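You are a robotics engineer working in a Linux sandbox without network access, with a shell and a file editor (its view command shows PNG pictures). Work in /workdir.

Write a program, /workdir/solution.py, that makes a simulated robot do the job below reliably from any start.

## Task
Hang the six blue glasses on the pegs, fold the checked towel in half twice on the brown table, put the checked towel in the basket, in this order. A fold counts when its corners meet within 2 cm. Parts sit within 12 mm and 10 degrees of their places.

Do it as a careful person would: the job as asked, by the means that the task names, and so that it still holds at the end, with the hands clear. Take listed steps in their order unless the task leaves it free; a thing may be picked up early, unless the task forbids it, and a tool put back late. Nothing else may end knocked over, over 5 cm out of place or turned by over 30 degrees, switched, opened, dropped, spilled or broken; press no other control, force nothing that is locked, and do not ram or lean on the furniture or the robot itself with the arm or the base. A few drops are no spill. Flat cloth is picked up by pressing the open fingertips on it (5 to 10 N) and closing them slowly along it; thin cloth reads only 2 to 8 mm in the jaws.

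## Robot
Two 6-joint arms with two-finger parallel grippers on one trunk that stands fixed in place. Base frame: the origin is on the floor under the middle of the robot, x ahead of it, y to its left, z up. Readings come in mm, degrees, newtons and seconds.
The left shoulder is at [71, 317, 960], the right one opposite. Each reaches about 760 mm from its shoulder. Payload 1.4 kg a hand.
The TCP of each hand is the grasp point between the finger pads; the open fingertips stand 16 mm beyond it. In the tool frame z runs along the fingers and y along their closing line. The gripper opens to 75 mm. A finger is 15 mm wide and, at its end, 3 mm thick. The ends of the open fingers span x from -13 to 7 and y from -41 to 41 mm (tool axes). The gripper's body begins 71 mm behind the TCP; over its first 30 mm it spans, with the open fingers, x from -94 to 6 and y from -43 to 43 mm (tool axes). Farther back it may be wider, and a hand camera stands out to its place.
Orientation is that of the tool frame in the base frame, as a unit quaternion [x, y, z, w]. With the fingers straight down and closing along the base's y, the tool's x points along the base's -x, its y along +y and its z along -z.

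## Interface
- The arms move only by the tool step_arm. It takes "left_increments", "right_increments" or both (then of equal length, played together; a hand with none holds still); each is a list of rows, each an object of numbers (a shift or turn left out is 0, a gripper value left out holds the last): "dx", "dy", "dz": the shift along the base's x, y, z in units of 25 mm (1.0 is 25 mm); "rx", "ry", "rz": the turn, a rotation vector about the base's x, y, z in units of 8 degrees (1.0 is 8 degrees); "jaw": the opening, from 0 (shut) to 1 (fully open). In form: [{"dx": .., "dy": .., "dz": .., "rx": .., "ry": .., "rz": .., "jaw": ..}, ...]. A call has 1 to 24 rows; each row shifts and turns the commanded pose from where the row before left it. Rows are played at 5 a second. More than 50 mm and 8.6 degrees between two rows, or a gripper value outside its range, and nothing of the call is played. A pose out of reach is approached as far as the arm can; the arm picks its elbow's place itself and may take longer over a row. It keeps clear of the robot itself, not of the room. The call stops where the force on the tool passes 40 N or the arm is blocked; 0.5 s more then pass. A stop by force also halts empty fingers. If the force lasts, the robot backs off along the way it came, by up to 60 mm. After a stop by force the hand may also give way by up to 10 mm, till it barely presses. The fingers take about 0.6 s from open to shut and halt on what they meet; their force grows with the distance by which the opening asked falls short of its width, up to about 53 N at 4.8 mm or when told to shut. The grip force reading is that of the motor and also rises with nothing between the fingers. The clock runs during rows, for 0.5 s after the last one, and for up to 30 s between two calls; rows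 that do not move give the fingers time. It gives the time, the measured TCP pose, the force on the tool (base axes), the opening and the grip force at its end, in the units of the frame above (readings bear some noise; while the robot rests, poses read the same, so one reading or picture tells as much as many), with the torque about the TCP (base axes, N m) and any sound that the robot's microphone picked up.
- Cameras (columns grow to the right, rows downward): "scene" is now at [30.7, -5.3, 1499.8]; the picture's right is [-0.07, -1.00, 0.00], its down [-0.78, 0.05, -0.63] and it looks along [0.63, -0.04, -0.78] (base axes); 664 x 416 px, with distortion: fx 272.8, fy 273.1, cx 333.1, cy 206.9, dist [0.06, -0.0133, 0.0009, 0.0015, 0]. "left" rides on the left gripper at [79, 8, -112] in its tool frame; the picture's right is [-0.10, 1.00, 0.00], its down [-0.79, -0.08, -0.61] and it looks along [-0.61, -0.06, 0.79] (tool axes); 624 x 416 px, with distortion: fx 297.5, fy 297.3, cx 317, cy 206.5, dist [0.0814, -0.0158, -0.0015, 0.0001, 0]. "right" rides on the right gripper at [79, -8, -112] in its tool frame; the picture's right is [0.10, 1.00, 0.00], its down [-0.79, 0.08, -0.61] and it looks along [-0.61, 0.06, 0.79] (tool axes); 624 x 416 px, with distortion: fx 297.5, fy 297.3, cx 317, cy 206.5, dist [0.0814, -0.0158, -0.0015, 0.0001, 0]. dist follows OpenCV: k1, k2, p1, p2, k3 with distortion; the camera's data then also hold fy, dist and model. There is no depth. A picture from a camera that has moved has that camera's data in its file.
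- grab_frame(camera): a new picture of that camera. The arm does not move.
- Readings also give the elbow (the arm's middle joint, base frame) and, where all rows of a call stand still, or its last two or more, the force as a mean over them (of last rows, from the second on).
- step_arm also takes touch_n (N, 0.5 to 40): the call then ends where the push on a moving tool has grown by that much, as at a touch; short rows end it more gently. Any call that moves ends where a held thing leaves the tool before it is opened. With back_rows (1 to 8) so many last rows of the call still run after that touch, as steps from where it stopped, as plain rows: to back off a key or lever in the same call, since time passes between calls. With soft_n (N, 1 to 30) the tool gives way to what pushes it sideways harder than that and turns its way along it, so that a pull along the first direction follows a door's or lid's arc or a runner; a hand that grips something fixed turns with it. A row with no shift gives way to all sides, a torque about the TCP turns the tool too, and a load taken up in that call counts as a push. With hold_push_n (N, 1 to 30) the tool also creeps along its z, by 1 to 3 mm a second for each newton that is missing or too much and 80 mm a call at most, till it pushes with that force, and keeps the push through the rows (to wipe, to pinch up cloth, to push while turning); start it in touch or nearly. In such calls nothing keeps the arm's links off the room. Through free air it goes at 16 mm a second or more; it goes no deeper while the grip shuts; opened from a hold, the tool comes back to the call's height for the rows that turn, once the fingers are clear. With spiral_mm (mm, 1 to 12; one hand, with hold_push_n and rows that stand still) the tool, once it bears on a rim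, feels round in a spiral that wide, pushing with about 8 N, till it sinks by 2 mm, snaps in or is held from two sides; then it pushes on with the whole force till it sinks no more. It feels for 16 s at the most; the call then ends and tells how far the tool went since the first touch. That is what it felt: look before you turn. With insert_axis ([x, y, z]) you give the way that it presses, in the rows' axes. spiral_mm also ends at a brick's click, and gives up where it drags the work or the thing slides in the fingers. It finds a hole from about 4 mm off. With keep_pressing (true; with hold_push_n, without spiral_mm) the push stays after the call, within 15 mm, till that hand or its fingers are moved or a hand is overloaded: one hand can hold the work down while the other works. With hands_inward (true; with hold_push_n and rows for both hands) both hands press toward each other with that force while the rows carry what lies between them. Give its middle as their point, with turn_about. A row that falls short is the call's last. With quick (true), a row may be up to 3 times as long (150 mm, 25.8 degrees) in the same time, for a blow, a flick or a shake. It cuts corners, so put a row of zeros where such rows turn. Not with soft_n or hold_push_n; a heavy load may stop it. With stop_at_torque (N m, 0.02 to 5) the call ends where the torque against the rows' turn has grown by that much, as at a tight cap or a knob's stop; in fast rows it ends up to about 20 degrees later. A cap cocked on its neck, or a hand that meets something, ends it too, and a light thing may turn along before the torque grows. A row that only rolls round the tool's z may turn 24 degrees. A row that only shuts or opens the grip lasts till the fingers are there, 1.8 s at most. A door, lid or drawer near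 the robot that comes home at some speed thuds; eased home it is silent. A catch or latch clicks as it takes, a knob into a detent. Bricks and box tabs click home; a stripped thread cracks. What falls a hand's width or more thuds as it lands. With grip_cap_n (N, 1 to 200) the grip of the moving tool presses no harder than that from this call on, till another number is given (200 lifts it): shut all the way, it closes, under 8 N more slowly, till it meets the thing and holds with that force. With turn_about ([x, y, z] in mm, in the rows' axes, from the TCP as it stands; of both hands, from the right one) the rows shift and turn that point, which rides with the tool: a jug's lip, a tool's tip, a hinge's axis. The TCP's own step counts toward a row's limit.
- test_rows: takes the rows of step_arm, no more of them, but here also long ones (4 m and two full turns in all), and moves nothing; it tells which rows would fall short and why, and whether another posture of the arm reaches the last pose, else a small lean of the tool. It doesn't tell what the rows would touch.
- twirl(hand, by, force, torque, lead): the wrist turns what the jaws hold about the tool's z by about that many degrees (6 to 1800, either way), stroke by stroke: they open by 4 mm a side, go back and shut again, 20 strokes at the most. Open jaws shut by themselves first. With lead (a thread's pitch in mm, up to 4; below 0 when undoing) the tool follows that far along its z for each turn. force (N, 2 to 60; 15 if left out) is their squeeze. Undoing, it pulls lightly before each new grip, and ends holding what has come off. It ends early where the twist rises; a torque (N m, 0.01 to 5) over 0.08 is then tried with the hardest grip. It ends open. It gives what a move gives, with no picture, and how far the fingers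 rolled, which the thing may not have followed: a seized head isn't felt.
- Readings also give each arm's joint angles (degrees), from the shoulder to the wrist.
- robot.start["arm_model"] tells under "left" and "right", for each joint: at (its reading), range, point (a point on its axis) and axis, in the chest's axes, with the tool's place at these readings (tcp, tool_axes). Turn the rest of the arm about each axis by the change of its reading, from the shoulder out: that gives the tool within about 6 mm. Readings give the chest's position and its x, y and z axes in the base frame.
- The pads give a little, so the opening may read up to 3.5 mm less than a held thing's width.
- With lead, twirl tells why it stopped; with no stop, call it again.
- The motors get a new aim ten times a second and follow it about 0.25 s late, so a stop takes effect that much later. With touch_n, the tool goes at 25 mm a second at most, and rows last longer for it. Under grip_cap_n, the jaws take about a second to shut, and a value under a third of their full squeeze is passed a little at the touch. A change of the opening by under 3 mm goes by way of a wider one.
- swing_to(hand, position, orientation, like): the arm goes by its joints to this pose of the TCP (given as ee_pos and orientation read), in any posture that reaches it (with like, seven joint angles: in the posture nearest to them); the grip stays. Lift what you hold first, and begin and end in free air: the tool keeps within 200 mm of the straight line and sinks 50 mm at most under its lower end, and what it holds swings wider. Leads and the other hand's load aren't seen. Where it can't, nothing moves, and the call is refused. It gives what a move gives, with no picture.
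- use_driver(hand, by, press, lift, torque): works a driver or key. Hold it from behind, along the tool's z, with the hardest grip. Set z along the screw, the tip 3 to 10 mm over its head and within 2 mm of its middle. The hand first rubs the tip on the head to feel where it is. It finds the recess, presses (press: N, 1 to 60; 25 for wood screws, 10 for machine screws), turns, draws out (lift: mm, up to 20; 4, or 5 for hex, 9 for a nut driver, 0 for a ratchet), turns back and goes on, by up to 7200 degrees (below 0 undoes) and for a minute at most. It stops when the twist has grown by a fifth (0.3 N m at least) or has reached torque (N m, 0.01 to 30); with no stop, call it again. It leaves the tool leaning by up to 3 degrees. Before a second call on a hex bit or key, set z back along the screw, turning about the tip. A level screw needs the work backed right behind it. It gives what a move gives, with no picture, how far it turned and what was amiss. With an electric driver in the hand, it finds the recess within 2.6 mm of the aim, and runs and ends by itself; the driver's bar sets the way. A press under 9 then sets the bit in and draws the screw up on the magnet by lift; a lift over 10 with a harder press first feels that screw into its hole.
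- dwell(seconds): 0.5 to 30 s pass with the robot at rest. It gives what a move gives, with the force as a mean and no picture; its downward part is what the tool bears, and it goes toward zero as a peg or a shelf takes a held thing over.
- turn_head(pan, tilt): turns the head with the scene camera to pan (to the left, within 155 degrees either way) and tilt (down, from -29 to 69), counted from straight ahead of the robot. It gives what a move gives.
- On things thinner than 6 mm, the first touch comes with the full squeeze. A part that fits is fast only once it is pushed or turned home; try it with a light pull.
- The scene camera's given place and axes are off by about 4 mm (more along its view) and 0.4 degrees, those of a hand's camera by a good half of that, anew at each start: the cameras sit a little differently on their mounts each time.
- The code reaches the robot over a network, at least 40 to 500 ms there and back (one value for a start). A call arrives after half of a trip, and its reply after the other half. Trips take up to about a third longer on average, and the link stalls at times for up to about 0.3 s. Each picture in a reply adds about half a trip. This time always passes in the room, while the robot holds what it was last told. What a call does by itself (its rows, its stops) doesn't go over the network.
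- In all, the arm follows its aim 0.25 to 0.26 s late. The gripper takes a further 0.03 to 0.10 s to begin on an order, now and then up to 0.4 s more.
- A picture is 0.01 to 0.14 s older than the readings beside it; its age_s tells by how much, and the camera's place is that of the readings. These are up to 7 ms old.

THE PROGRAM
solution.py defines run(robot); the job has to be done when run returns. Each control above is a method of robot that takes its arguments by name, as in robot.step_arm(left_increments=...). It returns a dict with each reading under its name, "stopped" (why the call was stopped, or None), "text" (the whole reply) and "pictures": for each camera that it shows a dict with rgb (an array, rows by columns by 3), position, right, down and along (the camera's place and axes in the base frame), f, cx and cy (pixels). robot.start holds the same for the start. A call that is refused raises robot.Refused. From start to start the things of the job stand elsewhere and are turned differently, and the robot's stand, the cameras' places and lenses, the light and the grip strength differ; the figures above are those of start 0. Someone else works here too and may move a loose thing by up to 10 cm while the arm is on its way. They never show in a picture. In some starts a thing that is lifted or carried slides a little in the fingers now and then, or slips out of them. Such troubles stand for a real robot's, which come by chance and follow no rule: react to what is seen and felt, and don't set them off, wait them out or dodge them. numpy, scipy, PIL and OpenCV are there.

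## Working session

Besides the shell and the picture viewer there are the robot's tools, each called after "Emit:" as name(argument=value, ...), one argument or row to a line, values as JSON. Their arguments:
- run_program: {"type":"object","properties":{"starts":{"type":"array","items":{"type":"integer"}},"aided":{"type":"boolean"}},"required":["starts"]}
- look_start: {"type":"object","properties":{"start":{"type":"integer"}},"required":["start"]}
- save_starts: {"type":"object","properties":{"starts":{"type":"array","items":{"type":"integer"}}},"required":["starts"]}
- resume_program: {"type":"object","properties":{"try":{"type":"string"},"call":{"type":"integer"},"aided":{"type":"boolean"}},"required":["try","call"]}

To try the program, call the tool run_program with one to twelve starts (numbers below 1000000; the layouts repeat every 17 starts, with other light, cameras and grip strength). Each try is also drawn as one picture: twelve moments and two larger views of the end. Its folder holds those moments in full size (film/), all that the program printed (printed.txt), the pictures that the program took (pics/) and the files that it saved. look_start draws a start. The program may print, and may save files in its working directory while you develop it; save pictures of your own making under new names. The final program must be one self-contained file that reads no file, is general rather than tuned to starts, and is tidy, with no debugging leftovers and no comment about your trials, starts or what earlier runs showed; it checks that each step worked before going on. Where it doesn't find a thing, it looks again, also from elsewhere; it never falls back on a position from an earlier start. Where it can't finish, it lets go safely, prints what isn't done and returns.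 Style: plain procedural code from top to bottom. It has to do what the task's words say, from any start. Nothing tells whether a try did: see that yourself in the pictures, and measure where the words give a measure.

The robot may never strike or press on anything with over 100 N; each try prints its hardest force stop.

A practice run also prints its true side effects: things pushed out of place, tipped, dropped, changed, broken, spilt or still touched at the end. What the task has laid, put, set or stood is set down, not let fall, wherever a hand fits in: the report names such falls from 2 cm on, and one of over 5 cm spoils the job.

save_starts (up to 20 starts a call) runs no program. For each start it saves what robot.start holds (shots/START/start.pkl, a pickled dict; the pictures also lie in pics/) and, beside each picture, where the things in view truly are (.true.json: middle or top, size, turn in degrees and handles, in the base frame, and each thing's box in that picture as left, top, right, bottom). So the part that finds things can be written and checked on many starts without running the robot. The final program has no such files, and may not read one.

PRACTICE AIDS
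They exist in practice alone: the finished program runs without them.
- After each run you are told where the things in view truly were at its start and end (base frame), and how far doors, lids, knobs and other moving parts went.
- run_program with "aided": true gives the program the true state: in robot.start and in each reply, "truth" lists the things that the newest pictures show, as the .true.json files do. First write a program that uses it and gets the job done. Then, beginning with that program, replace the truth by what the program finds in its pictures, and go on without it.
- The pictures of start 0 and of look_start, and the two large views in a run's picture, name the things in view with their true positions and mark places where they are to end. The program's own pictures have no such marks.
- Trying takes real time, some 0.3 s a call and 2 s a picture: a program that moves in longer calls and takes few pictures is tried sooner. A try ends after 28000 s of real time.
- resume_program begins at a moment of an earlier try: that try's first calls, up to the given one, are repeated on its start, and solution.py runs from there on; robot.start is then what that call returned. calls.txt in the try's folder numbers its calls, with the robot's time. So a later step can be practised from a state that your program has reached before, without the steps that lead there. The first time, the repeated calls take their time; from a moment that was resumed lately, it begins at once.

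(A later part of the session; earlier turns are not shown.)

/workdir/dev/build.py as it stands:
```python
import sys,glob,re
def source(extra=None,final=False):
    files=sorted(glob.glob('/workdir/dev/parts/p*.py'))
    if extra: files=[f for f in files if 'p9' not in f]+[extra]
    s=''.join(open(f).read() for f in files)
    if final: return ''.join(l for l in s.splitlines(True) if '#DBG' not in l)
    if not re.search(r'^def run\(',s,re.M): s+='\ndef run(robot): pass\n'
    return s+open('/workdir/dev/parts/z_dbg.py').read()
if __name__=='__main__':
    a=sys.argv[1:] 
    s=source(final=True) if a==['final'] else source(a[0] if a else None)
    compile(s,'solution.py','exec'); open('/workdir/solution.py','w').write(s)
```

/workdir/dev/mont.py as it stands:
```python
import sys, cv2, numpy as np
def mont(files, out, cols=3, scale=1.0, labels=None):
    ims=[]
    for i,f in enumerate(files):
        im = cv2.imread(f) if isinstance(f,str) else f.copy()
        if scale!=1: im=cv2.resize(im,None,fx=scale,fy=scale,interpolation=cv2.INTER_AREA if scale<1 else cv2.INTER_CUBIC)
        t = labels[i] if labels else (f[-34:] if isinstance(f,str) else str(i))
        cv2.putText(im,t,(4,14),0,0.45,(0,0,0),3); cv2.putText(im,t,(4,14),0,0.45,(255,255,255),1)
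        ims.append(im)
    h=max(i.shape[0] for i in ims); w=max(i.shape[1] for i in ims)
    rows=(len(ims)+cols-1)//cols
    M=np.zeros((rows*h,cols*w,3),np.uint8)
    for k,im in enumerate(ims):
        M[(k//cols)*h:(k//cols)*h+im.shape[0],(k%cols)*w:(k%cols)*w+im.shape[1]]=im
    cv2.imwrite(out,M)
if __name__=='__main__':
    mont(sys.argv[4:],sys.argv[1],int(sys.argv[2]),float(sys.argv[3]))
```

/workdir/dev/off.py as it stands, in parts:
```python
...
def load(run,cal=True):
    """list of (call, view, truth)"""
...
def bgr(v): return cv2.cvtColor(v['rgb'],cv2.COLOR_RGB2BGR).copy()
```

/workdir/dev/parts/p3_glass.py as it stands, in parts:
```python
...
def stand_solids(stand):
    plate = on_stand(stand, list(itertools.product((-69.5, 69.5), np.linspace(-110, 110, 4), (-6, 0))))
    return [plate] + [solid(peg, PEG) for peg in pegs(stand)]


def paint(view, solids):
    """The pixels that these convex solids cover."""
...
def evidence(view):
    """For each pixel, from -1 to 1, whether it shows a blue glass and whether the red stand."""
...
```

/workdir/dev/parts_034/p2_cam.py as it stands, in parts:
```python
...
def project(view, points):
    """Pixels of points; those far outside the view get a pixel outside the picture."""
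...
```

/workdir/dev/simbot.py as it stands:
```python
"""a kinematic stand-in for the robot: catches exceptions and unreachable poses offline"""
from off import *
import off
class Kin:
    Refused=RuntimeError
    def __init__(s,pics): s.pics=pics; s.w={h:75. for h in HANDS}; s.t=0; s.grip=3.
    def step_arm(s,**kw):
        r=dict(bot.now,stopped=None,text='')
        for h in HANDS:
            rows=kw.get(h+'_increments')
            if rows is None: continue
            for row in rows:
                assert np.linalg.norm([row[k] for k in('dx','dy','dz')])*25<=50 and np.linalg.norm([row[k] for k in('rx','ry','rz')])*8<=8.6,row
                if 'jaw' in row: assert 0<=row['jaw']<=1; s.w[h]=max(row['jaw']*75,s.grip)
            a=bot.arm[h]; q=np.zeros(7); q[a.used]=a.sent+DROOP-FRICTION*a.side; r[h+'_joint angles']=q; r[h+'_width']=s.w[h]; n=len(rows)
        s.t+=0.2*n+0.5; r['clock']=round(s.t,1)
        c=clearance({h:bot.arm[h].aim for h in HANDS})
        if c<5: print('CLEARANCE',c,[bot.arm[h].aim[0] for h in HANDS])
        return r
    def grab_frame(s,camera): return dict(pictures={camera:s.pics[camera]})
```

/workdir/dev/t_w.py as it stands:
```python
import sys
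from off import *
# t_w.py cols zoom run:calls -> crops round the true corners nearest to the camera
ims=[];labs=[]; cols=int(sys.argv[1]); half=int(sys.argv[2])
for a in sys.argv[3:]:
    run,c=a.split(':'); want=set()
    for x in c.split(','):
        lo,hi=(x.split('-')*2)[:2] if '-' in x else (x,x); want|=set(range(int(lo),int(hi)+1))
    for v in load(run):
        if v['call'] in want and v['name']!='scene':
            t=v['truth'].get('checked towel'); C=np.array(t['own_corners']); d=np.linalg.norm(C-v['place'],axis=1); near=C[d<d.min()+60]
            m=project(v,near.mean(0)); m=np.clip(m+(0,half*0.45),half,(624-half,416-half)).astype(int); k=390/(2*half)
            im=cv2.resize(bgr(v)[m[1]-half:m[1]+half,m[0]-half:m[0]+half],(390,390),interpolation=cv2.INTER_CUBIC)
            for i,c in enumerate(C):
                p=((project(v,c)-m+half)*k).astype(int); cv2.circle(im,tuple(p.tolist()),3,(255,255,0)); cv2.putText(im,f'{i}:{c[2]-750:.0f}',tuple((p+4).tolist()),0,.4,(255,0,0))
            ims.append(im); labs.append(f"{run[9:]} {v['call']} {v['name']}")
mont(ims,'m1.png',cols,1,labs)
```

```bash
cd /workdir/dev; cat > t_tuck.py <<'E'
import pickle,glob,re,sys,numpy as np
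np.set_printoptions(precision=0,suppress=True,linewidth=220)
for d in sorted(glob.glob('/workdir/runs/03[45]_*')):
    L=pickle.load(open(d+'/log.pkl','rb')); T={}
    for e in L:
        for t in e['r'].get('truth') or []:
            if t['name']=='checked towel': T[e['call']]=np.array(t['own_corners'],float)
    call=0; ev=[]
    for l in open(d+'/log.txt'):
        m=re.match(r'   \[(\d+)\]',l)
        if m: call=int(m[1])
        if l.startswith('FLAT'): ev.append((call,'FLAT',float(l.split()[2]),ends))
        if l.startswith('ENDS'): ends=re.search(r'\{.*?\}',l)[0]
        if l.startswith('frame'): ev.append((call,'frame',[float(x) for x in l.split()[1:3]],l.split()[4],l.split()[6]))
    def at(c): return T[max(k for k in T if k<=c)]
    for i in range(len(ev)-3):
        a,b,c,e=ev[i:i+4]
        if a[1]=='frame' and a[2][1]>200 and b[1]=='FLAT' and c[1]=='frame' and c[2][1]<190 and e[1]=='FLAT':
            C=at(b[0]); o=np.argsort(C[:,0]); near=sorted(o[:2],key=lambda k:-C[k,1]); far=sorted(o[2:],key=lambda k:-C[k,1])
            al=C[near[0],:2]-C[near[1],:2]; n=np.linalg.norm(al); al/=n; out=np.array([al[1],-al[0]])
            f=[np.r_[275-(C[far[k],:2]-C[near[k],:2])@out,-(C[far[k],:2]-C[near[k],:2])@al*(1-2*k),C[far[k],2]-750] for k in (0,1)]
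            D=at(e[0]); g=[np.r_[(D[near[k],:2]-D[far[k],:2])@out,-(D[near[k],:2]-D[far[k],:2])@al*(1-2*k)] for k in (0,1)]
            print(d[14:17],d[-3:],b[0],e[0],f'near {n:.0f} z{C[near,2]-750} lack {b[2]:.0f}',re.sub(r"[a-z':]",'',b[3]),'far in',*f,'| top-low',*g,f'T{np.linalg.norm(D[near[0],:2]-D[near[1],:2]):.0f} L{np.linalg.norm(D[far[0],:2]-D[far[1],:2]):.0f} lack {e[2]:.0f}',re.sub(r"[a-z':]",'',e[3]),'fr',np.array(c[2]))
E
python3 t_tuck.py
```

```text
035 164 298 314 near 376 z[7. 1.] lack -3 { 5.4,  0.2} far in [125.  26.   2.] [53.  1.  6.] | top-low [ 29. -13.] [-10.  12.] T376 L379 lack -13 { 8.1,  5.9} fr [387. 156.]
035 164 464 480 near 366 z[1. 1.] lack 0 { 0.8,  3.5} far in [50. -5.  6.] [47. 77. 14.] | top-low [27. -4.] [-4.  3.] T375 L375 lack -5 { 3.2,  1.9} fr [380. 155.]
035 165 234 250 near 360 z[1. 1.] lack -0 { 8.1,  1.4} far in [ 91. -20.  11.] [79. 16. 17.] | top-low [ 4. 17.] [-5. -0.] T360 L377 lack -1 { 0.6,  1.8} fr [377. 152.]
035 165 326 342 near 364 z[ 4. 15.] lack 3 { 1.3,  8.4} far in [81. 19.  3.] [ 91. -19.   3.] | top-low [22. -2.] [34. 18.] T361 L377 lack -8 { 1.7,  2.2} fr [380. 158.]
035 166 239 255 near 368 z[1. 7.] lack 1 { 5.5,  2.7} far in [87. -2.  7.] [59. 25. 22.] | top-low [-6.  9.] [-10. -16.] T369 L363 lack 1 { 5.3,  0.6} fr [380. 147.]
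035 166 281 298 near 368 z[1. 5.] lack 2 { 0.1,  5.3} far in [80.  9.  3.] [ 85. -11.  10.] | top-low [-16. -15.] [-1. 12.] T368 L365 lack -2 { 0.7,  0.7} fr [377. 150.]
035 166 324 341 near 361 z[1. 2.] lack -0 { 9.9,  1.6} far in [104. -18.   5.] [84. 15.  9.] | top-low [-6. 18.] [ 14. -24.] T368 L362 lack -6 { 8.1,  12.3} fr [386. 156.]
035 166 391 408 near 362 z[1. 1.] lack -2 { 2.0,  9.8} far in [81. 18.  3.] [ 85. -23.   9.] | top-low [ 13. -24.] [ 7. 28.] T360 L364 lack -9 { 14.1,  3.4} fr [387. 155.]
035 166 434 451 near 363 z[1. 1.] lack -2 { 10.4,  1.3} far in [ 42. -22.  18.] [82. 24.  2.] | top-low [ 1. 22.] [ 13. -26.] T367 L364 lack -9 { 4.5,  14.2} fr [387. 157.]
035 166 477 494 near 364 z[1. 1.] lack -3 { 1.2,  9.7} far in [89. 26.  2.] [ 37. -15.  13.] | top-low [ 10. -26.] [-0. 21.] T368 L363 lack -10 { 15.6,  0.9} fr [387. 150.]
035 167 236 252 near 373 z[7. 1.] lack 2 { 1.0,  1.8} far in [77. -4.  3.] [89. 10.  4.] | top-low [-5.  6.] [-4. -2.] T373 L377 lack 1 { 1.0,  1.0} fr [380. 149.]
035 167 277 294 near 376 z[1. 6.] lack 0 { 1.0,  1.9} far in [83.  8. 10.] [85. -3.  5.] | top-low [-7.  6.] [26. -4.] T373 L376 lack -2 { 4.3,  3.7} fr [379. 152.]
035 167 330 347 near 375 z[5. 1.] lack 0 { 1.9,  0.8} far in [84. -3.  2.] [69.  6.  4.] | top-low [-3.  2.] [-4. -0.] T374 L376 lack -0 { 2.4,  0.7} fr [377. 148.]
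035 168 267 283 near 370 z[7. 1.] lack -1 { 4.5,  1.1} far in [93. 23.  2.] [24. 73.  1.] | top-low [ -6. -41.] [-10.  13.] T371 L344 lack -12 { 19.1,  7.3} fr [387. 159.]
035 168 332 348 near 373 z[10.  1.] lack 3 { 4.1,  0.6} far in [107.  46.   2.] [74. -6. 13.] | top-low [  5. -31.] [-8. 14.] T372 L357 lack -11 { 18.9,  7.1} fr [390. 157.]
035 168 399 416 near 373 z[6. 1.] lack -4 { 2.6,  2.2} far in [72. 20.  2.] [76. -0. 13.] | top-low [ 13. -25.] [-9. 12.] T371 L358 lack -10 { 14.5,  7.8} fr [386. 158.]
035 169 245 262 near 372 z[8. 3.] lack -3 { 2.8,  3.5} far in [11. -7.  1.] [15. 16. 18.] | top-low [-4. 12.] [ 21. -10.] T374 L374 lack -11 { 3.8,  13.8} fr [388. 159.]
035 169 435 452 near 373 z[7. 3.] lack -3 { 2.8,  0.9} far in [57. 17. 13.] [47.  6. 18.] | top-low [18.  6.] [22.  1.] T370 L377 lack -4 { 2.2,  0.9} fr [378. 161.]
035 170 244 260 near 366 z[3. 4.] lack 2 { 1.6,  5.9} far in [73. -3.  9.] [119.  13.   7.] | top-low [14.  6.] [-9.  1.] T362 L367 lack 5 { 1.2,  4.7} fr [375. 153.]
035 171 232 249 near 348 z[1. 4.] lack 10 { 9.9,  6.3} far in [ 63. -10.   6.] [107.  51.  17.] | top-low [ 1. 10.] [-18. -21.] T355 L344 lack 9 { 0.2,  2.3} fr [372. 149.]
035 171 431 448 near 369 z[11.  5.] lack 8 { 1.6,  3.2} far in [69. 29. 24.] [44. 65.  1.] | top-low [  9. -19.] [-8. 10.] T370 L361 lack 2 { 16.3,  7.2} fr [382. 157.]
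035 172 256 273 near 361 z[ 1. 11.] lack 1 { 0.6,  11.2} far in [68. 10. 10.] [52. 62.  1.] | top-low [ 19. -17.] [ 2. 24.] T360 L367 lack -6 { 14.5,  5.5} fr [378. 158.]
035 172 298 314 near 359 z[1. 1.] lack 1 { 11.5,  1.0} far in [107. -18.   7.] [83. 33. 12.] | top-low [36.  6.] [-19.  -7.] T363 L363 lack -4 { 5.7,  5.6} fr [377. 148.]
035 172 362 379 near 363 z[ 5. 11.] lack -3 { 1.7,  10.8} far in [50. 21.  3.] [120. -10.  16.] | top-low [ 15. -19.] [22. 24.] T358 L363 lack -8 { 12.4,  2.6} fr [381. 156.]
035 172 431 448 near 365 z[5. 3.] lack -1 { 14.0,  1.7} far in [ 89. -20.   9.] [77. 30. 12.] | top-low [37.  4.] [-19.  -7.] T363 L362 lack -7 { 7.3,  7.7} fr [380. 152.]
035 172 499 516 near 361 z[ 1. 10.] lack -4 { 1.6,  11.4} far in [75. 19.  3.] [108. -18.   8.] | top-low [24. -8.] [24. 25.] T359 L376 lack -8 { 8.1,  2.9} fr [381. 155.]
035 173 320 337 near 377 z[1. 6.] lack -1 { 1.2,  3.3} far in [102.  16.   3.] [57. -7.  8.] | top-low [-4.  3.] [18.  2.] T374 L377 lack -1 { 1.2,  0.2} fr [377. 148.]
035 173 462 479 near 370 z[4. 1.] lack -3 { 3.5,  2.1} far in [59. -6. 13.] [31. 78.  4.] | top-low [2. 6.] [-12.   2.] T368 L377 lack -5 { 0.3,  5.3} fr [379. 155.]
```

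```bash
cd /workdir/dev; python3 t_w.py 4 70 035_start166:323-324,340-341,390-391,407-408,433-434,450-451 >/dev/null; cat > t_tuck2.py <<'E'
import pickle,glob,re,sys,numpy as np
np.set_printoptions(precision=0,suppress=True,linewidth=220)
for d in sys.argv[1:]:
    L=pickle.load(open(f'/workdir/runs/{d}/log.pkl','rb')); last=None
    for e in L:
        if e['name']=='grab_frame' and e['kw']['camera']=='scene' and e['call']>200:
            for t in e['r'].get('truth') or []:
                if t['name']=='checked towel':
                    C=np.array(t['own_corners'],float); print(d[-3:],e['call'],C.round().astype(int).tolist(),np.array([np.linalg.norm(C[i]-C[j]) for i in range(4) for j in range(i)]))
E
python3 t_tuck2.py 035_start166
```

```text
166 202 [[574, -179, 963], [571, 118, 938], [581, 143, 751], [575, -188, 751]] [298. 386. 189. 212. 359. 331.]
166 206 [[613, -176, 780], [592, 123, 762], [406, 150, 751], [405, -194, 751]] [300. 387. 188. 211. 368. 344.]
166 210 [[607, -159, 762], [595, 131, 753], [406, 150, 751], [405, -194, 751]] [290. 369. 190. 205. 376. 344.]
166 215 [[607, -159, 762], [595, 131, 753], [406, 150, 751], [405, -194, 751]] [290. 369. 190. 205. 376. 344.]
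166 228 [[542, -206, 753], [568, 125, 759], [568, 125, 943], [551, -213, 958]] [332. 383. 184. 205. 393. 339.]
166 232 [[378, -228, 757], [400, 139, 751], [590, 129, 756], [579, -215, 783]] [368. 415. 190. 203. 398. 345.]
166 236 [[378, -228, 757], [400, 139, 751], [588, 130, 757], [595, -216, 772]] [368. 415. 188. 218. 406. 346.]
166 252 [[404, -233, 751], [402, 136, 751], [409, 145, 751], [415, -218, 759]] [369. 378.  11.  20. 354. 363.]
166 260 [[404, -233, 751], [402, 136, 751], [409, 145, 751], [415, -218, 759]] [369. 378.  11.  20. 354. 363.]
166 274 [[577, -229, 760], [580, 131, 761], [398, 142, 751], [404, -226, 755]] [360. 412. 183. 173. 398. 368.]
166 278 [[594, -234, 760], [593, 136, 753], [398, 142, 751], [404, -226, 755]] [370. 424. 195. 190. 408. 368.]
166 295 [[404, -235, 751], [415, 130, 751], [399, 145, 751], [403, -223, 757]] [365. 380.  22.  13. 353. 368.]
166 303 [[404, -235, 751], [415, 130, 751], [399, 145, 751], [403, -223, 757]] [365. 380.  22.  13. 353. 368.]
166 317 [[399, -233, 752], [407, 128, 751], [579, 145, 773], [580, -222, 768]] [361. 419. 174. 182. 391. 367.]
166 321 [[399, -233, 752], [407, 128, 751], [578, 142, 755], [590, -222, 759]] [361. 416. 172. 191. 395. 364.]
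166 338 [[420, -236, 753], [403, 132, 751], [409, 150, 751], [407, -212, 751]] [368. 386.  19.  27. 344. 362.]
166 370 [[377, -218, 754], [403, 132, 751], [409, 150, 751], [380, -201, 751]] [351. 369.  19.  18. 334. 352.]
166 384 [[592, -232, 765], [588, 124, 761], [399, 147, 751], [405, -215, 751]] [356. 426. 191. 188. 385. 362.]
166 388 [[595, -235, 759], [593, 132, 753], [399, 147, 751], [405, -215, 751]] [367. 429. 195. 191. 395. 362.]
166 405 [[403, -240, 751], [403, 124, 751], [416, 148, 751], [410, -212, 753]] [364. 388.  27.  29. 336. 360.]
166 410 [[403, -240, 751], [403, 124, 751], [416, 148, 751], [410, -212, 753]] [364. 388.  27.  29. 336. 360.]
166 423 [[588, -234, 754], [558, 119, 751], [551, 144, 956], [580, -209, 947]] [354. 430. 207. 195. 383. 354.]
166 427 [[398, -241, 751], [374, 121, 751], [579, 151, 781], [589, -207, 765]] [363. 433. 209. 195. 392. 358.]
166 431 [[398, -241, 751], [374, 121, 751], [605, 158, 768], [589, -204, 752]] [363. 450. 235. 195. 390. 363.]
166 448 [[418, -238, 752], [407, 129, 753], [405, 151, 751], [403, -213, 751]] [367. 389.  22.  29. 342. 364.]
166 453 [[418, -238, 752], [407, 129, 753], [405, 151, 751], [403, -213, 751]] [367. 389.  22.  29. 342. 364.]
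166 466 [[575, -236, 971], [572, 123, 943], [586, 141, 751], [599, -216, 761]] [360. 437. 193. 212. 386. 357.]
166 470 [[574, -237, 789], [564, 124, 764], [372, 149, 751], [367, -216, 751]] [362. 437. 194. 212. 393. 365.]
166 474 [[605, -234, 763], [558, 119, 752], [372, 148, 751], [367, -216, 751]] [356. 448. 188. 239. 386. 364.]
166 491 [[404, -239, 751], [400, 124, 751], [410, 150, 751], [404, -218, 753]] [363. 389.  28.  21. 342. 368.]
```

View /workdir/dev/m1.png

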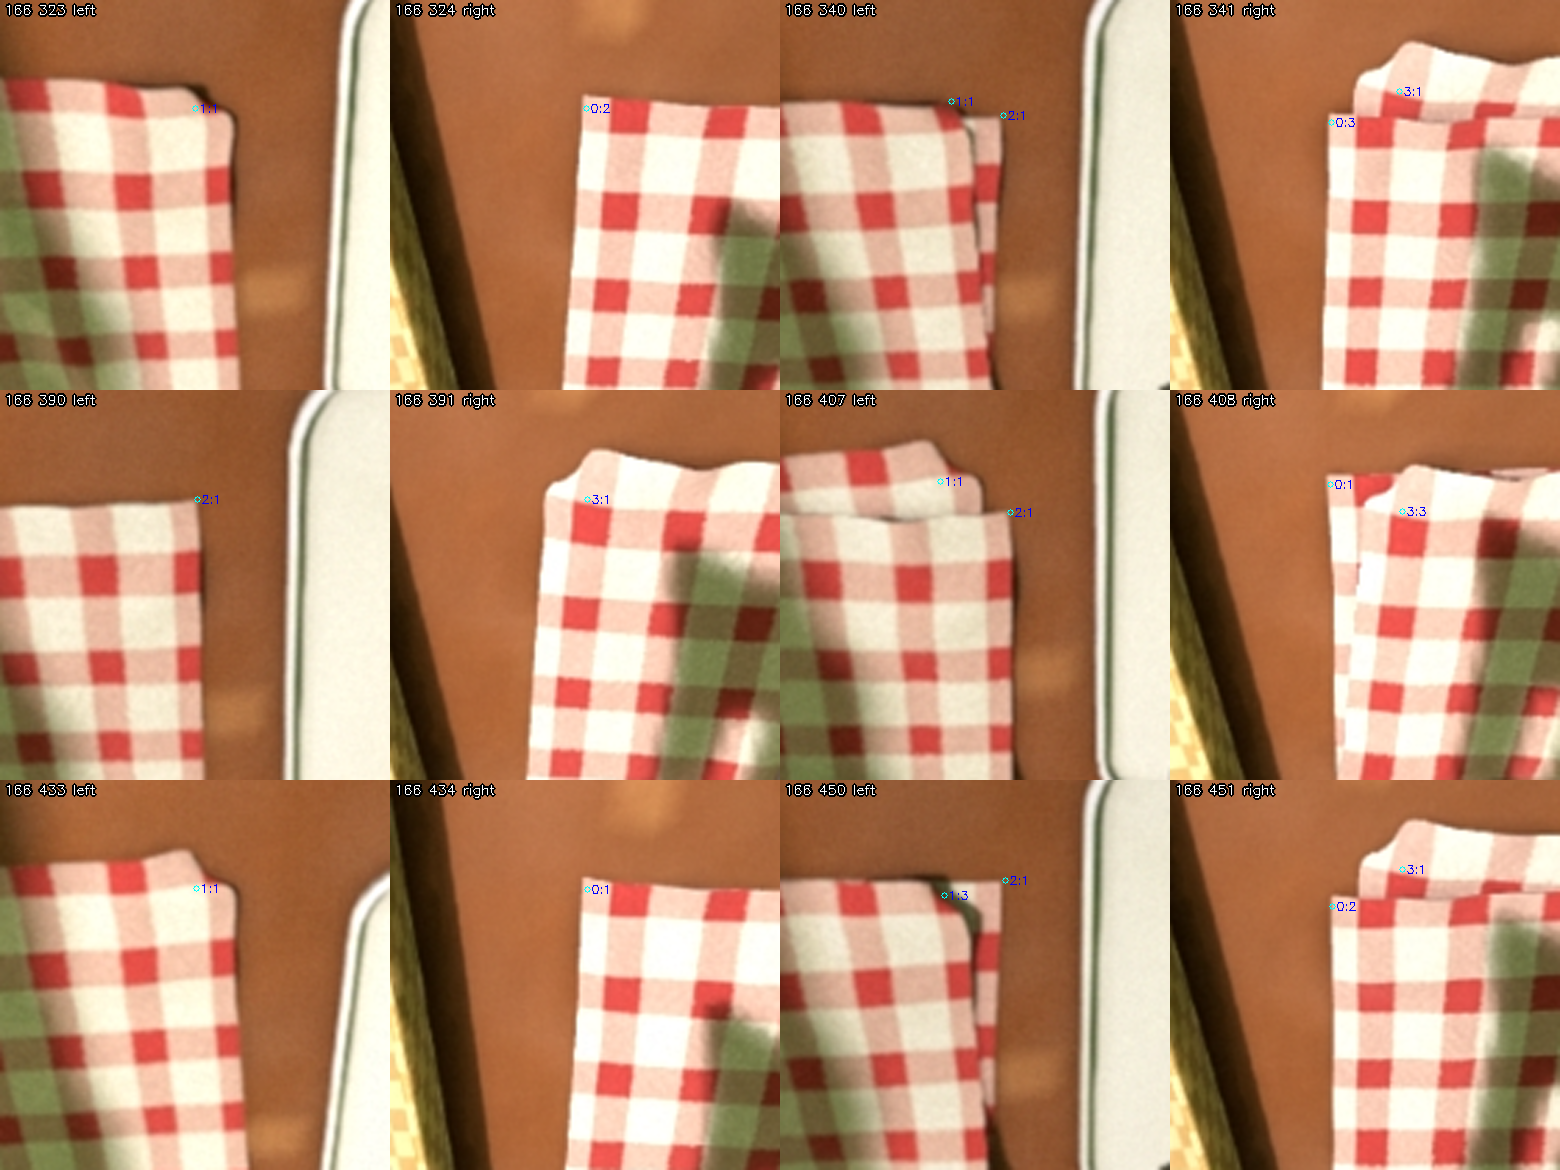

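```bash
cd /workdir/dev; cat > t_tuck3.py <<'E'
import pickle,glob,re,sys,numpy as np
np.set_printoptions(precision=0,suppress=True,linewidth=220)
for a in sys.argv[1:]:
    d,c=a.split(':'); lo,hi=map(int,c.split('-'))
    L=pickle.load(open(f'/workdir/runs/{d}/log.pkl','rb')); last=None
    for e in L:
        if lo<=e['call']<=hi and e['name']=='step_arm':
            for t in e['r'].get('truth') or []:
                if t['name']=='checked towel':
                    C=np.array(t['own_corners'],float); s=str((C-[0,0,750]).round().astype(int).tolist())
                    if s!=last: print(d[-3:],e['call'],s,np.array([np.linalg.norm(C[i]-C[j]) for i,j in((0,1),(2,3),(1,2),(0,3))]),'hands',np.array(e['r']['left_ee_pos'])-[0,0,766],np.array(e['r']['right_ee_pos'])-[0,0,766])
                    last=s
E
python3 t_tuck3.py 035_start166:388-452 035_start167:275-295
```

```text
166 389 [[595, -235, 9], [593, 132, 3], [399, 147, 1], [405, -215, 1]] [367. 362. 195. 191.] hands [402. 138. 204.] [ 399. -226.  202.]
166 397 [[578, -234, 2], [578, 132, 3], [412, 147, 1], [417, -216, 1]] [366. 363. 167. 162.] hands [526. 126.   2.] [ 522. -214.    1.]
166 398 [[567, -238, 2], [582, 128, 3], [420, 149, 1], [412, -213, 1]] [366. 362. 163. 157.] hands [530. 125.  26.] [ 518. -217.   27.]
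166 399 [[496, -240, 40], [524, 123, 37], [498, 146, 55], [498, -212, 53]] [364. 358.  39.  31.] hands [491. 124. 166.] [ 487. -217.  166.]
166 400 [[343, -236, 11], [357, 123, 13], [331, 146, 21], [337, -208, 24]] [359. 354.  36.  31.] hands [328. 124. 133.] [ 322. -216.  135.]
166 401 [[404, -241, 1], [403, 124, 1], [416, 148, 1], [411, -212, 2]] [365. 360.  27.  30.] hands [525. 122.  22.] [ 520. -215.   22.]
166 402 [[403, -240, 1], [403, 124, 1], [416, 148, 1], [410, -212, 3]] [364. 360.  27.  29.] hands [526. 122.  22.] [ 522. -215.   22.]
166 416 [[403, -241, 1], [403, 124, 1], [416, 148, 1], [410, -212, 2]] [365. 360.  27.  30.] hands [431. 105.   5.] [ 441. -217.    6.]
166 417 [[403, -240, 1], [403, 124, 1], [416, 148, 2], [410, -212, 2]] [364. 360.  27.  29.] hands [431. 104.   3.] [ 441. -217.    2.]
166 418 [[405, -240, 1], [406, 125, 1], [408, 136, 11], [415, -218, 2]] [365. 354.  15.  24.] hands [434. 103.   3.] [ 436. -215.    2.]
166 419 [[403, -238, 1], [405, 125, 1], [397, 138, 31], [420, -221, 4]] [363. 361.  34.  24.] hands [422. 104.  26.] [ 436. -217.   25.]
166 420 [[404, -237, 182], [411, 124, 164], [379, 143, 380], [406, -203, 374]] [362. 347. 219. 195.] hands [396. 118. 392.] [ 388. -208.  390.]
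166 421 [[407, -229, 173], [389, 112, 160], [379, 153, 377], [399, -201, 365]] [342. 355. 221. 194.] hands [396. 130. 388.] [ 391. -215.  384.]
166 422 [[590, -235, 5], [558, 119, 1], [551, 144, 206], [581, -209, 196]] [355. 354. 207. 193.] hands [570. 117. 214.] [ 569. -211.  217.]
166 424 [[411, -232, 80], [417, 126, 67], [381, 146, 295], [406, -201, 274]] [358. 349. 232. 197.] hands [403. 118. 300.] [ 397. -205.  296.]
166 425 [[286, -239, 65], [287, 122, 47], [251, 149, 286], [276, -209, 259]] [361. 360. 243. 197.] hands [277. 120. 284.] [ 269. -215.  282.]
166 426 [[398, -241, 1], [374, 121, 1], [579, 151, 31], [589, -207, 16]] [363. 358. 209. 195.] hands [599. 119.  33.] [ 595. -207.   32.]
166 428 [[398, -241, 1], [374, 121, 1], [604, 157, 18], [589, -204, 2]] [363. 362. 233. 195.] hands [601. 120.  32.] [ 595. -208.   33.]
166 429 [[398, -241, 1], [374, 121, 1], [605, 158, 18], [589, -204, 2]] [363. 363. 235. 195.] hands [597. 122. 116.] [ 595. -210.  111.]
166 440 [[412, -242, 1], [387, 123, 1], [569, 155, 4], [575, -210, 3]] [366. 365. 185. 166.] hands [498. 127.   2.] [ 518. -211.    1.]
166 441 [[417, -242, 1], [388, 122, 1], [562, 157, 4], [574, -208, 3]] [365. 365. 178. 161.] hands [497. 129.  28.] [ 519. -212.   27.]
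166 442 [[479, -235, 52], [490, 128, 51], [504, 149, 42], [514, -211, 35]] [363. 360.  27.  46.] hands [488. 125. 166.] [ 486. -216.  165.]
166 443 [[315, -236, 22], [327, 125, 22], [346, 144, 13], [355, -213, 12]] [361. 357.  28.  47.] hands [324. 120. 135.] [ 322. -214.  133.]
166 444 [[418, -237, 2], [407, 129, 3], [405, 151, 1], [403, -213, 1]] [366. 364.  22.  28.] hands [523. 121.  23.] [ 520. -214.   20.]
166 445 [[418, -238, 2], [407, 129, 3], [405, 151, 1], [403, -213, 1]] [367. 364.  22.  29.] hands [524. 120.  24.] [ 521. -215.   20.]
167 275 [[559, -206, 5], [559, 165, 10], [367, 172, 1], [369, -204, 6]] [371. 376. 192. 190.] hands [375. 157. 205.] [ 369. -200.  204.]
167 283 [[544, -202, 4], [541, 163, 13], [378, 172, 1], [384, -205, 6]] [365. 377. 164. 160.] hands [499. 142.   2.] [ 495. -184.    1.]
167 284 [[546, -200, 6], [534, 165, 17], [378, 170, 1], [392, -206, 6]] [365. 376. 157. 154.] hands [498. 144.  31.] [ 496. -185.   27.]
167 285 [[477, -198, 26], [465, 172, 38], [460, 169, 38], [457, -205, 57]] [370. 374.   6.  38.] hands [457. 145. 167.] [ 453. -182.  166.]
167 286 [[307, -200, 1], [300, 170, 1], [278, 168, 1], [275, -206, 27]] [370. 375.  22.  42.] hands [288. 141. 128.] [ 287. -180.  134.]
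167 287 [[358, -200, 1], [378, 176, 3], [371, 170, 4], [385, -204, 6]] [377. 374.   9.  28.] hands [492. 144.  21.] [ 489. -182.   18.]
167 288 [[358, -199, 1], [378, 176, 3], [371, 170, 4], [384, -203, 6]] [376. 373.   9.  27.] hands [493. 143.  22.] [ 490. -183.   19.]
```

```bash
cd /workdir/runs; grep -E "^(scene|plan|stand|glass|held|MISS|PUT)" 035_start174/log.txt | cut -c1-190 | head -40; cat 035_start174/printed.txt | head; ls 035_start174; cd ../dev; cat t_d4.py | head -80
```

```text
scene: stand [587.5 303.4  -0.5] 0.82 taken [] loose [[338.0, 208.0], [349.0, 295.0], [425.0, 197.0], [358.0, 378.0], [432.0, 282.0], [443.0, 367.0]]
stand [ 3.4  3.3 -0.  -3.6] 0.75
stand [ 5.6  2.9  0.4 -5.1] 0.76
plan 12.25 13.63 35 5 [358.1 378.1 754. ]
glass [358.1 378.1 754. ] [-1.   4.2  0. ] 0.84
held [ 1.6  2.7 -3.1 -0.5] 0.83
stand agrees 0.65884906
scene: stand [586.1 305.7  -0. ] 0.8 taken [5] loose [[413.0, 303.0], [338.0, 208.0], [425.0, 197.0], [349.0, 296.0], [443.0, 367.0]]
plan 10.33 4.01 35 4 [348.9 296.3 754. ]
glass [348.9 296.3 754. ] [-3.3  0.5  0. ] 0.82
held [ 3.5 -2.  -2.5  0.1] 0.85
stand agrees 0.554152
scene: stand [587.  305.4  -0.5] 0.77 taken [4, 5] loose [[338.0, 208.0], [413.0, 303.0], [424.0, 197.0], [443.0, 366.0]]
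plan 16.0 4.47 40 3 [337.7 207.8 754. ]
glass [337.7 207.8 754. ] [-3.2  2.6  0. ] 0.83
held [ 1.4  0.4 -0.3  0.3] 0.86
stand agrees 0.08586641
scene: stand [585.4 308.2   0.8] 0.72 taken [4, 5] loose [[414.0, 303.0], [425.0, 197.0], [443.0, 366.0], [623.0, 229.0]]
plan 12.25 0.06 35 3 [443.2 366.5 754. ]
glass [443.2 366.5 754. ] [1.7 2.  0. ] 0.81
held [ 2.7  1.8 -2.5 -1.8] 0.81
stand agrees -0.3324569
MISS the glass does not go on its peg
PUT BACK
scene: stand [585.3 308.1   0.8] 0.72 taken [4, 5] loose [[414.0, 303.0], [425.0, 197.0], [441.0, 360.0], [623.0, 229.0]]
stand [ 3.5  4.1  0.3 -3.9] 0.66
stand [ 5.6  1.6  0.7 -7.1] 0.64
plan 12.25 0.08 35 3 [441.4 360.3 754. ]
glass [441.4 360.3 754. ] [1.1 3.1 0. ] 0.8
held [ 2.6  1.1 -3.9 -1.7] 0.81
stand agrees -0.33388346
MISS the glass does not go on its peg
PUT BACK
scene: stand [585.9 308.6   1.6] 0.72 taken [4, 5] loose [[414.0, 303.0], [425.0, 197.0], [438.0, 356.0], [623.0, 229.0]]
stand [ 5.3 -1.1 -1.1 -3.8] 0.66
stand [ 6.2 -3.1  0.6 -8.6] 0.65
plan 11.04 -0.76 35 3 [437.7 356.3 754. ]
glass [437.7 356.3 754. ] [1.5 3.3 0. ] 0.79
held [ 1.6  3.1 -4.3 -1.4] 0.8
stand agrees -0.25038397
Not done: hanging the glasses; folding the towel and putting it in the basket (not all glasses hang on their pegs).
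calls.txt
film
film.png
log.pkl
log.txt
pics
printed.txt
solution.py
# dry run with a synthetic towel
import sys
LS=[int(x) for x in sys.argv[2:]]; WHAT=sys.argv[1]
import build
exec(open('simbot.py').read().replace('from off import *','exec(open("off.py").read())'))
dbg_call=lambda t:None
Kin.swing_to=lambda s,**kw:(print('SWING'),bot.now)[1]
RECT={}
def rect(out,left0,left1,depth,top=(0,0)): RECT.update(o=on_site(out,left0),w=left1-left0,d=depth,top=np.array(top))
def fake_map(view,centre,half,cell,thick=0,z=0):
    grid=plan_grid(centre,half,cell); ab=(grid-RECT['o'])@np.c_[bot.site.out,bot.site.left]
    mask=(ab[...,0]>0)&(ab[...,0]<RECT['d'])&(ab[...,1]>0)&(ab[...,1]<RECT['w'])
    return SimpleNamespace(grid=grid,cell=cell,mask=mask,unknown=np.zeros_like(mask),dye=np.cos(2*np.pi*(ab-RECT['top'])/CHECK).sum(2))
real=dict(globals())
def walk():
    global towel_map,lay_out,hanging_length,pinch_middle
    t=see_towel(); lens=iter(LENS)
    def lo(length,span,axes):
        global towel_map
        real['lay_out'](length,span,axes); towel_map=fake_map
        far=(bot.arm['left'].aim[0][:2]-bot.site.hem)@bot.site.out
        w=min(span/2+17,160); m=(sum(a[0][:2] for a in aims(HANDS).values())/2-bot.site.hem)@bot.site.left; rect(0,m-w,m+w,far+25)
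    lay_out=lo; hanging_length=lambda s,a:next(lens); pinch_middle=lambda t,p,c:p.at
    spread(t,0)
def folds():
    global towel_map,look_at_ends
    towel_map=fake_map; rect(0,-188,188,275)
    fold_lengthwise(flat_ends(SHORT,0.68)); rect(35,-188,188,145,(18,0))
    def r2(*a): real['rub'](*a); rect(35,-188,188,136)
    globals()['rub']=r2
    e=true_up(flat_ends(136,0.4))
    def la(ends):
        if list(ends)==['right'] and bot.folds==1: l=(ends['right'].corner-bot.site.hem)@bot.site.left; rect(35,l,l+340,136); RECT['l']=l
        return real['look_at_ends'](ends)
    look_at_ends=la
    fold_across(e); l=RECT['l']
    for how in ('press','sweep'):
        DBG.force['basket release']=how; rect(35,l,l+195,145); put_in_basket(look_at_folded()[0]); park()
    c=(bot.basket[:2]-bot.site.hem)@np.c_[bot.site.out,bot.site.left]; rect(c[0]-80,c[1]-90,c[1]+100,145)
    try: look_in_basket()
    except Miss as m: print('  in basket',m)
    spread(see_towel(),0)
    bot.folds=2; rect(35,l,l+195,145); spread(see_towel(),0); recover()
seen=set(); LAY=pickle.load(open('lay.pkl','rb'))
for d in sorted(glob.glob('/workdir/runs/01[0-4]_start*'),reverse=True):
    run=os.path.basename(d); L=int(run[9:])%17
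    if L in seen or not os.path.exists(d+'/mark_glasses.pkl') or (LS and L not in LS): continue
    seen.add(L); globals().update({k:real[k] for k in('towel_map','lay_out','hanging_length','pinch_middle','rub','look_at_ends','look')})
    c=pickle.load(open(d+'/mark_glasses.pkl','rb'))[0]; print('== layout',L,run)
    dbg=lambda *a:print('  ',*[np.round(x,1) if isinstance(x,float) else x for x in a]) if a[0] in('SHORT','NEAR','pull','scoop','PUSH TRAY','held moves','NOROOM','OFFSETS','SUB','lift: span','NEXT','chosen','TRY') else None
    V=[v for v in load(run) if v['call']>=c]; sc=[v for v in V if v['name']=='scene'][0]
    dbg_restore(Kin({}),run,c); DBG.truth={}; DBG.memo={}; look=lambda c:dict(sc,name='scene'); t=time.time()
    bot.folds=bot.set_back=0; bot.basket=None; bot.dice=np.random.default_rng(L); bot.tray=LAY[L]['tray']; LENS=[250,350,250,300,250]
    try: park(); make_room(); globals()[WHAT]()
    except Miss as m:
        import traceback; print('MISS',m,[f.name for f in traceback.extract_tb(m.__traceback__)])
    print('cpu %.1f robot %.0f'%(time.time()-t,bot.robot.t))
```

```bash
cd /workdir/dev; cat > t_g174.py <<'E'
from off import *
V=load('035_start174'); ims=[];labs=[]
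calls=[int(l.split(']')[0].split('[')[1]) for l,n in zip(open('/workdir/runs/035_start174/log.txt').readlines(),open('/workdir/runs/035_start174/log.txt').readlines()[1:]) if 'look' in l and (n.startswith('held') or n.startswith('scene'))]
print(calls)
for v in V:
    if v['call'] in calls[4:8]:
        b,r=evidence(v); im=bgr(v); e=np.dstack([b>0,(r<0),r>0]).astype(np.uint8)*np.array([255,60,255],np.uint8)
        st=(585.4,308.2,0.8) if v['name']=='scene' else (591.5,308,0)
        c=cv2.findContours(paint(v,stand_solids(np.array(st))),cv2.RETR_EXTERNAL,cv2.CHAIN_APPROX_NONE)[0]; cv2.drawContours(e,c,-1,(255,255,255),1)
        if v['name']=='scene':
            m=project(v,np.array([540,300,790.])).astype(int); f=lambda x:cv2.resize(x[m[1]-52:m[1]+52,m[0]-78:m[0]+78],(624,416),interpolation=cv2.INTER_CUBIC); im,e=f(im),f(e)
        ims+=[im,e]; labs+=[str(v['call'])]*2
        print(v['call'],[(np.round(t['middle'] if 'middle' in t else t['top']).tolist()) for t in v['all'] if 'glass' in t['name']])
mont(ims,'m1.png',4,0.7,labs)
E
python3 t_g174.py; grep -h "stand agrees" ../runs/03[45]_*/log.txt | awk '{printf "%.2f ",$3} END{print ""}'
```

```text
[29, 42, 51, 60, 68, 77, 85, 94, 103, 116, 126, 139, 149, 162, 172, 185, 193, 201, 210, 219, 228, 237, 242, 247]
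0.15 0.28 0.00 0.75 0.65 0.65 0.42 0.81 0.82 0.68 0.69 0.64 0.63 0.63 0.83 0.78 0.78 0.64 0.12 -0.13 -0.02 0.71 0.49 0.33 0.35 0.52 0.86 0.71 0.72 0.56 0.21 0.47 0.15 0.73 0.55 0.68 0.55 0.52 0.48 0.58 0.72 0.71 0.10 0.51 0.06 0.72 0.50 0.49 0.59 0.79 0.88 0.76 0.82 0.67 0.52 0.69 0.85 0.76 0.75 0.49 -0.01 0.49 0.17 0.57 0.44 0.50 0.66 0.55 0.09 -0.33 -0.33 -0.25 -0.24 0.69 Traceback (most recent call last):
  File "/workdir/dev/t_g174.py", line 13, in <module>
    print(v['call'],[(np.round(t['middle'] if 'middle' in t else t['top']).tolist()) for t in v['all'] if 'glass' in t['name']])
                                                                 ~^^^^^^^
KeyError: 'top'
```

View /workdir/dev/m1.png

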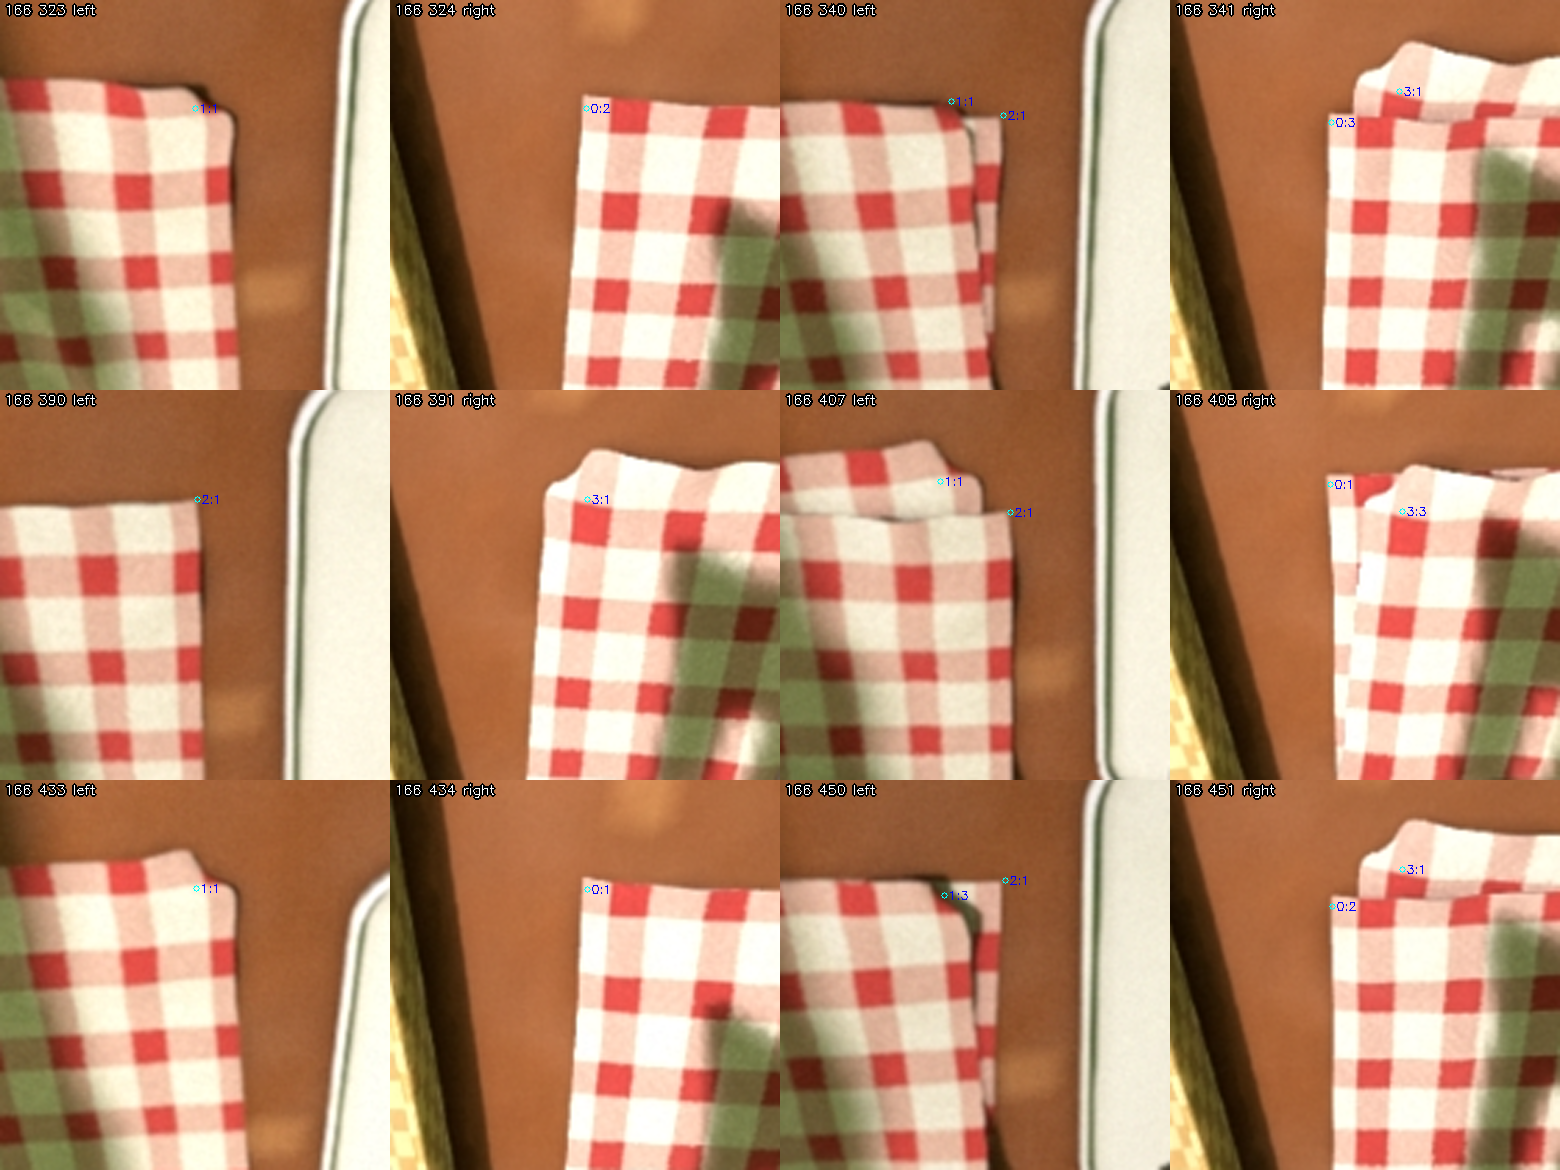

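```bash
cd /workdir/dev; sed -i "s/^        print(v\['call'\].*/        if v['call']==68: print([t for t in v['all'] if 'glass' in t['name']][-1])/" t_g174.py; python3 t_g174.py
```

```text
[29, 42, 51, 60, 68, 77, 85, 94, 103, 116, 126, 139, 149, 162, 172, 185, 193, 201, 210, 219, 228, 237, 242, 247]
{'name': 'glass stand', 'centre': [600.0, 310.0, 787.0], 'size': [220.0, 145.0, 74.0], 'yaw': -90.0, 'tilt': 0, 'foot_top_z': [750.0, 824.0]}
```

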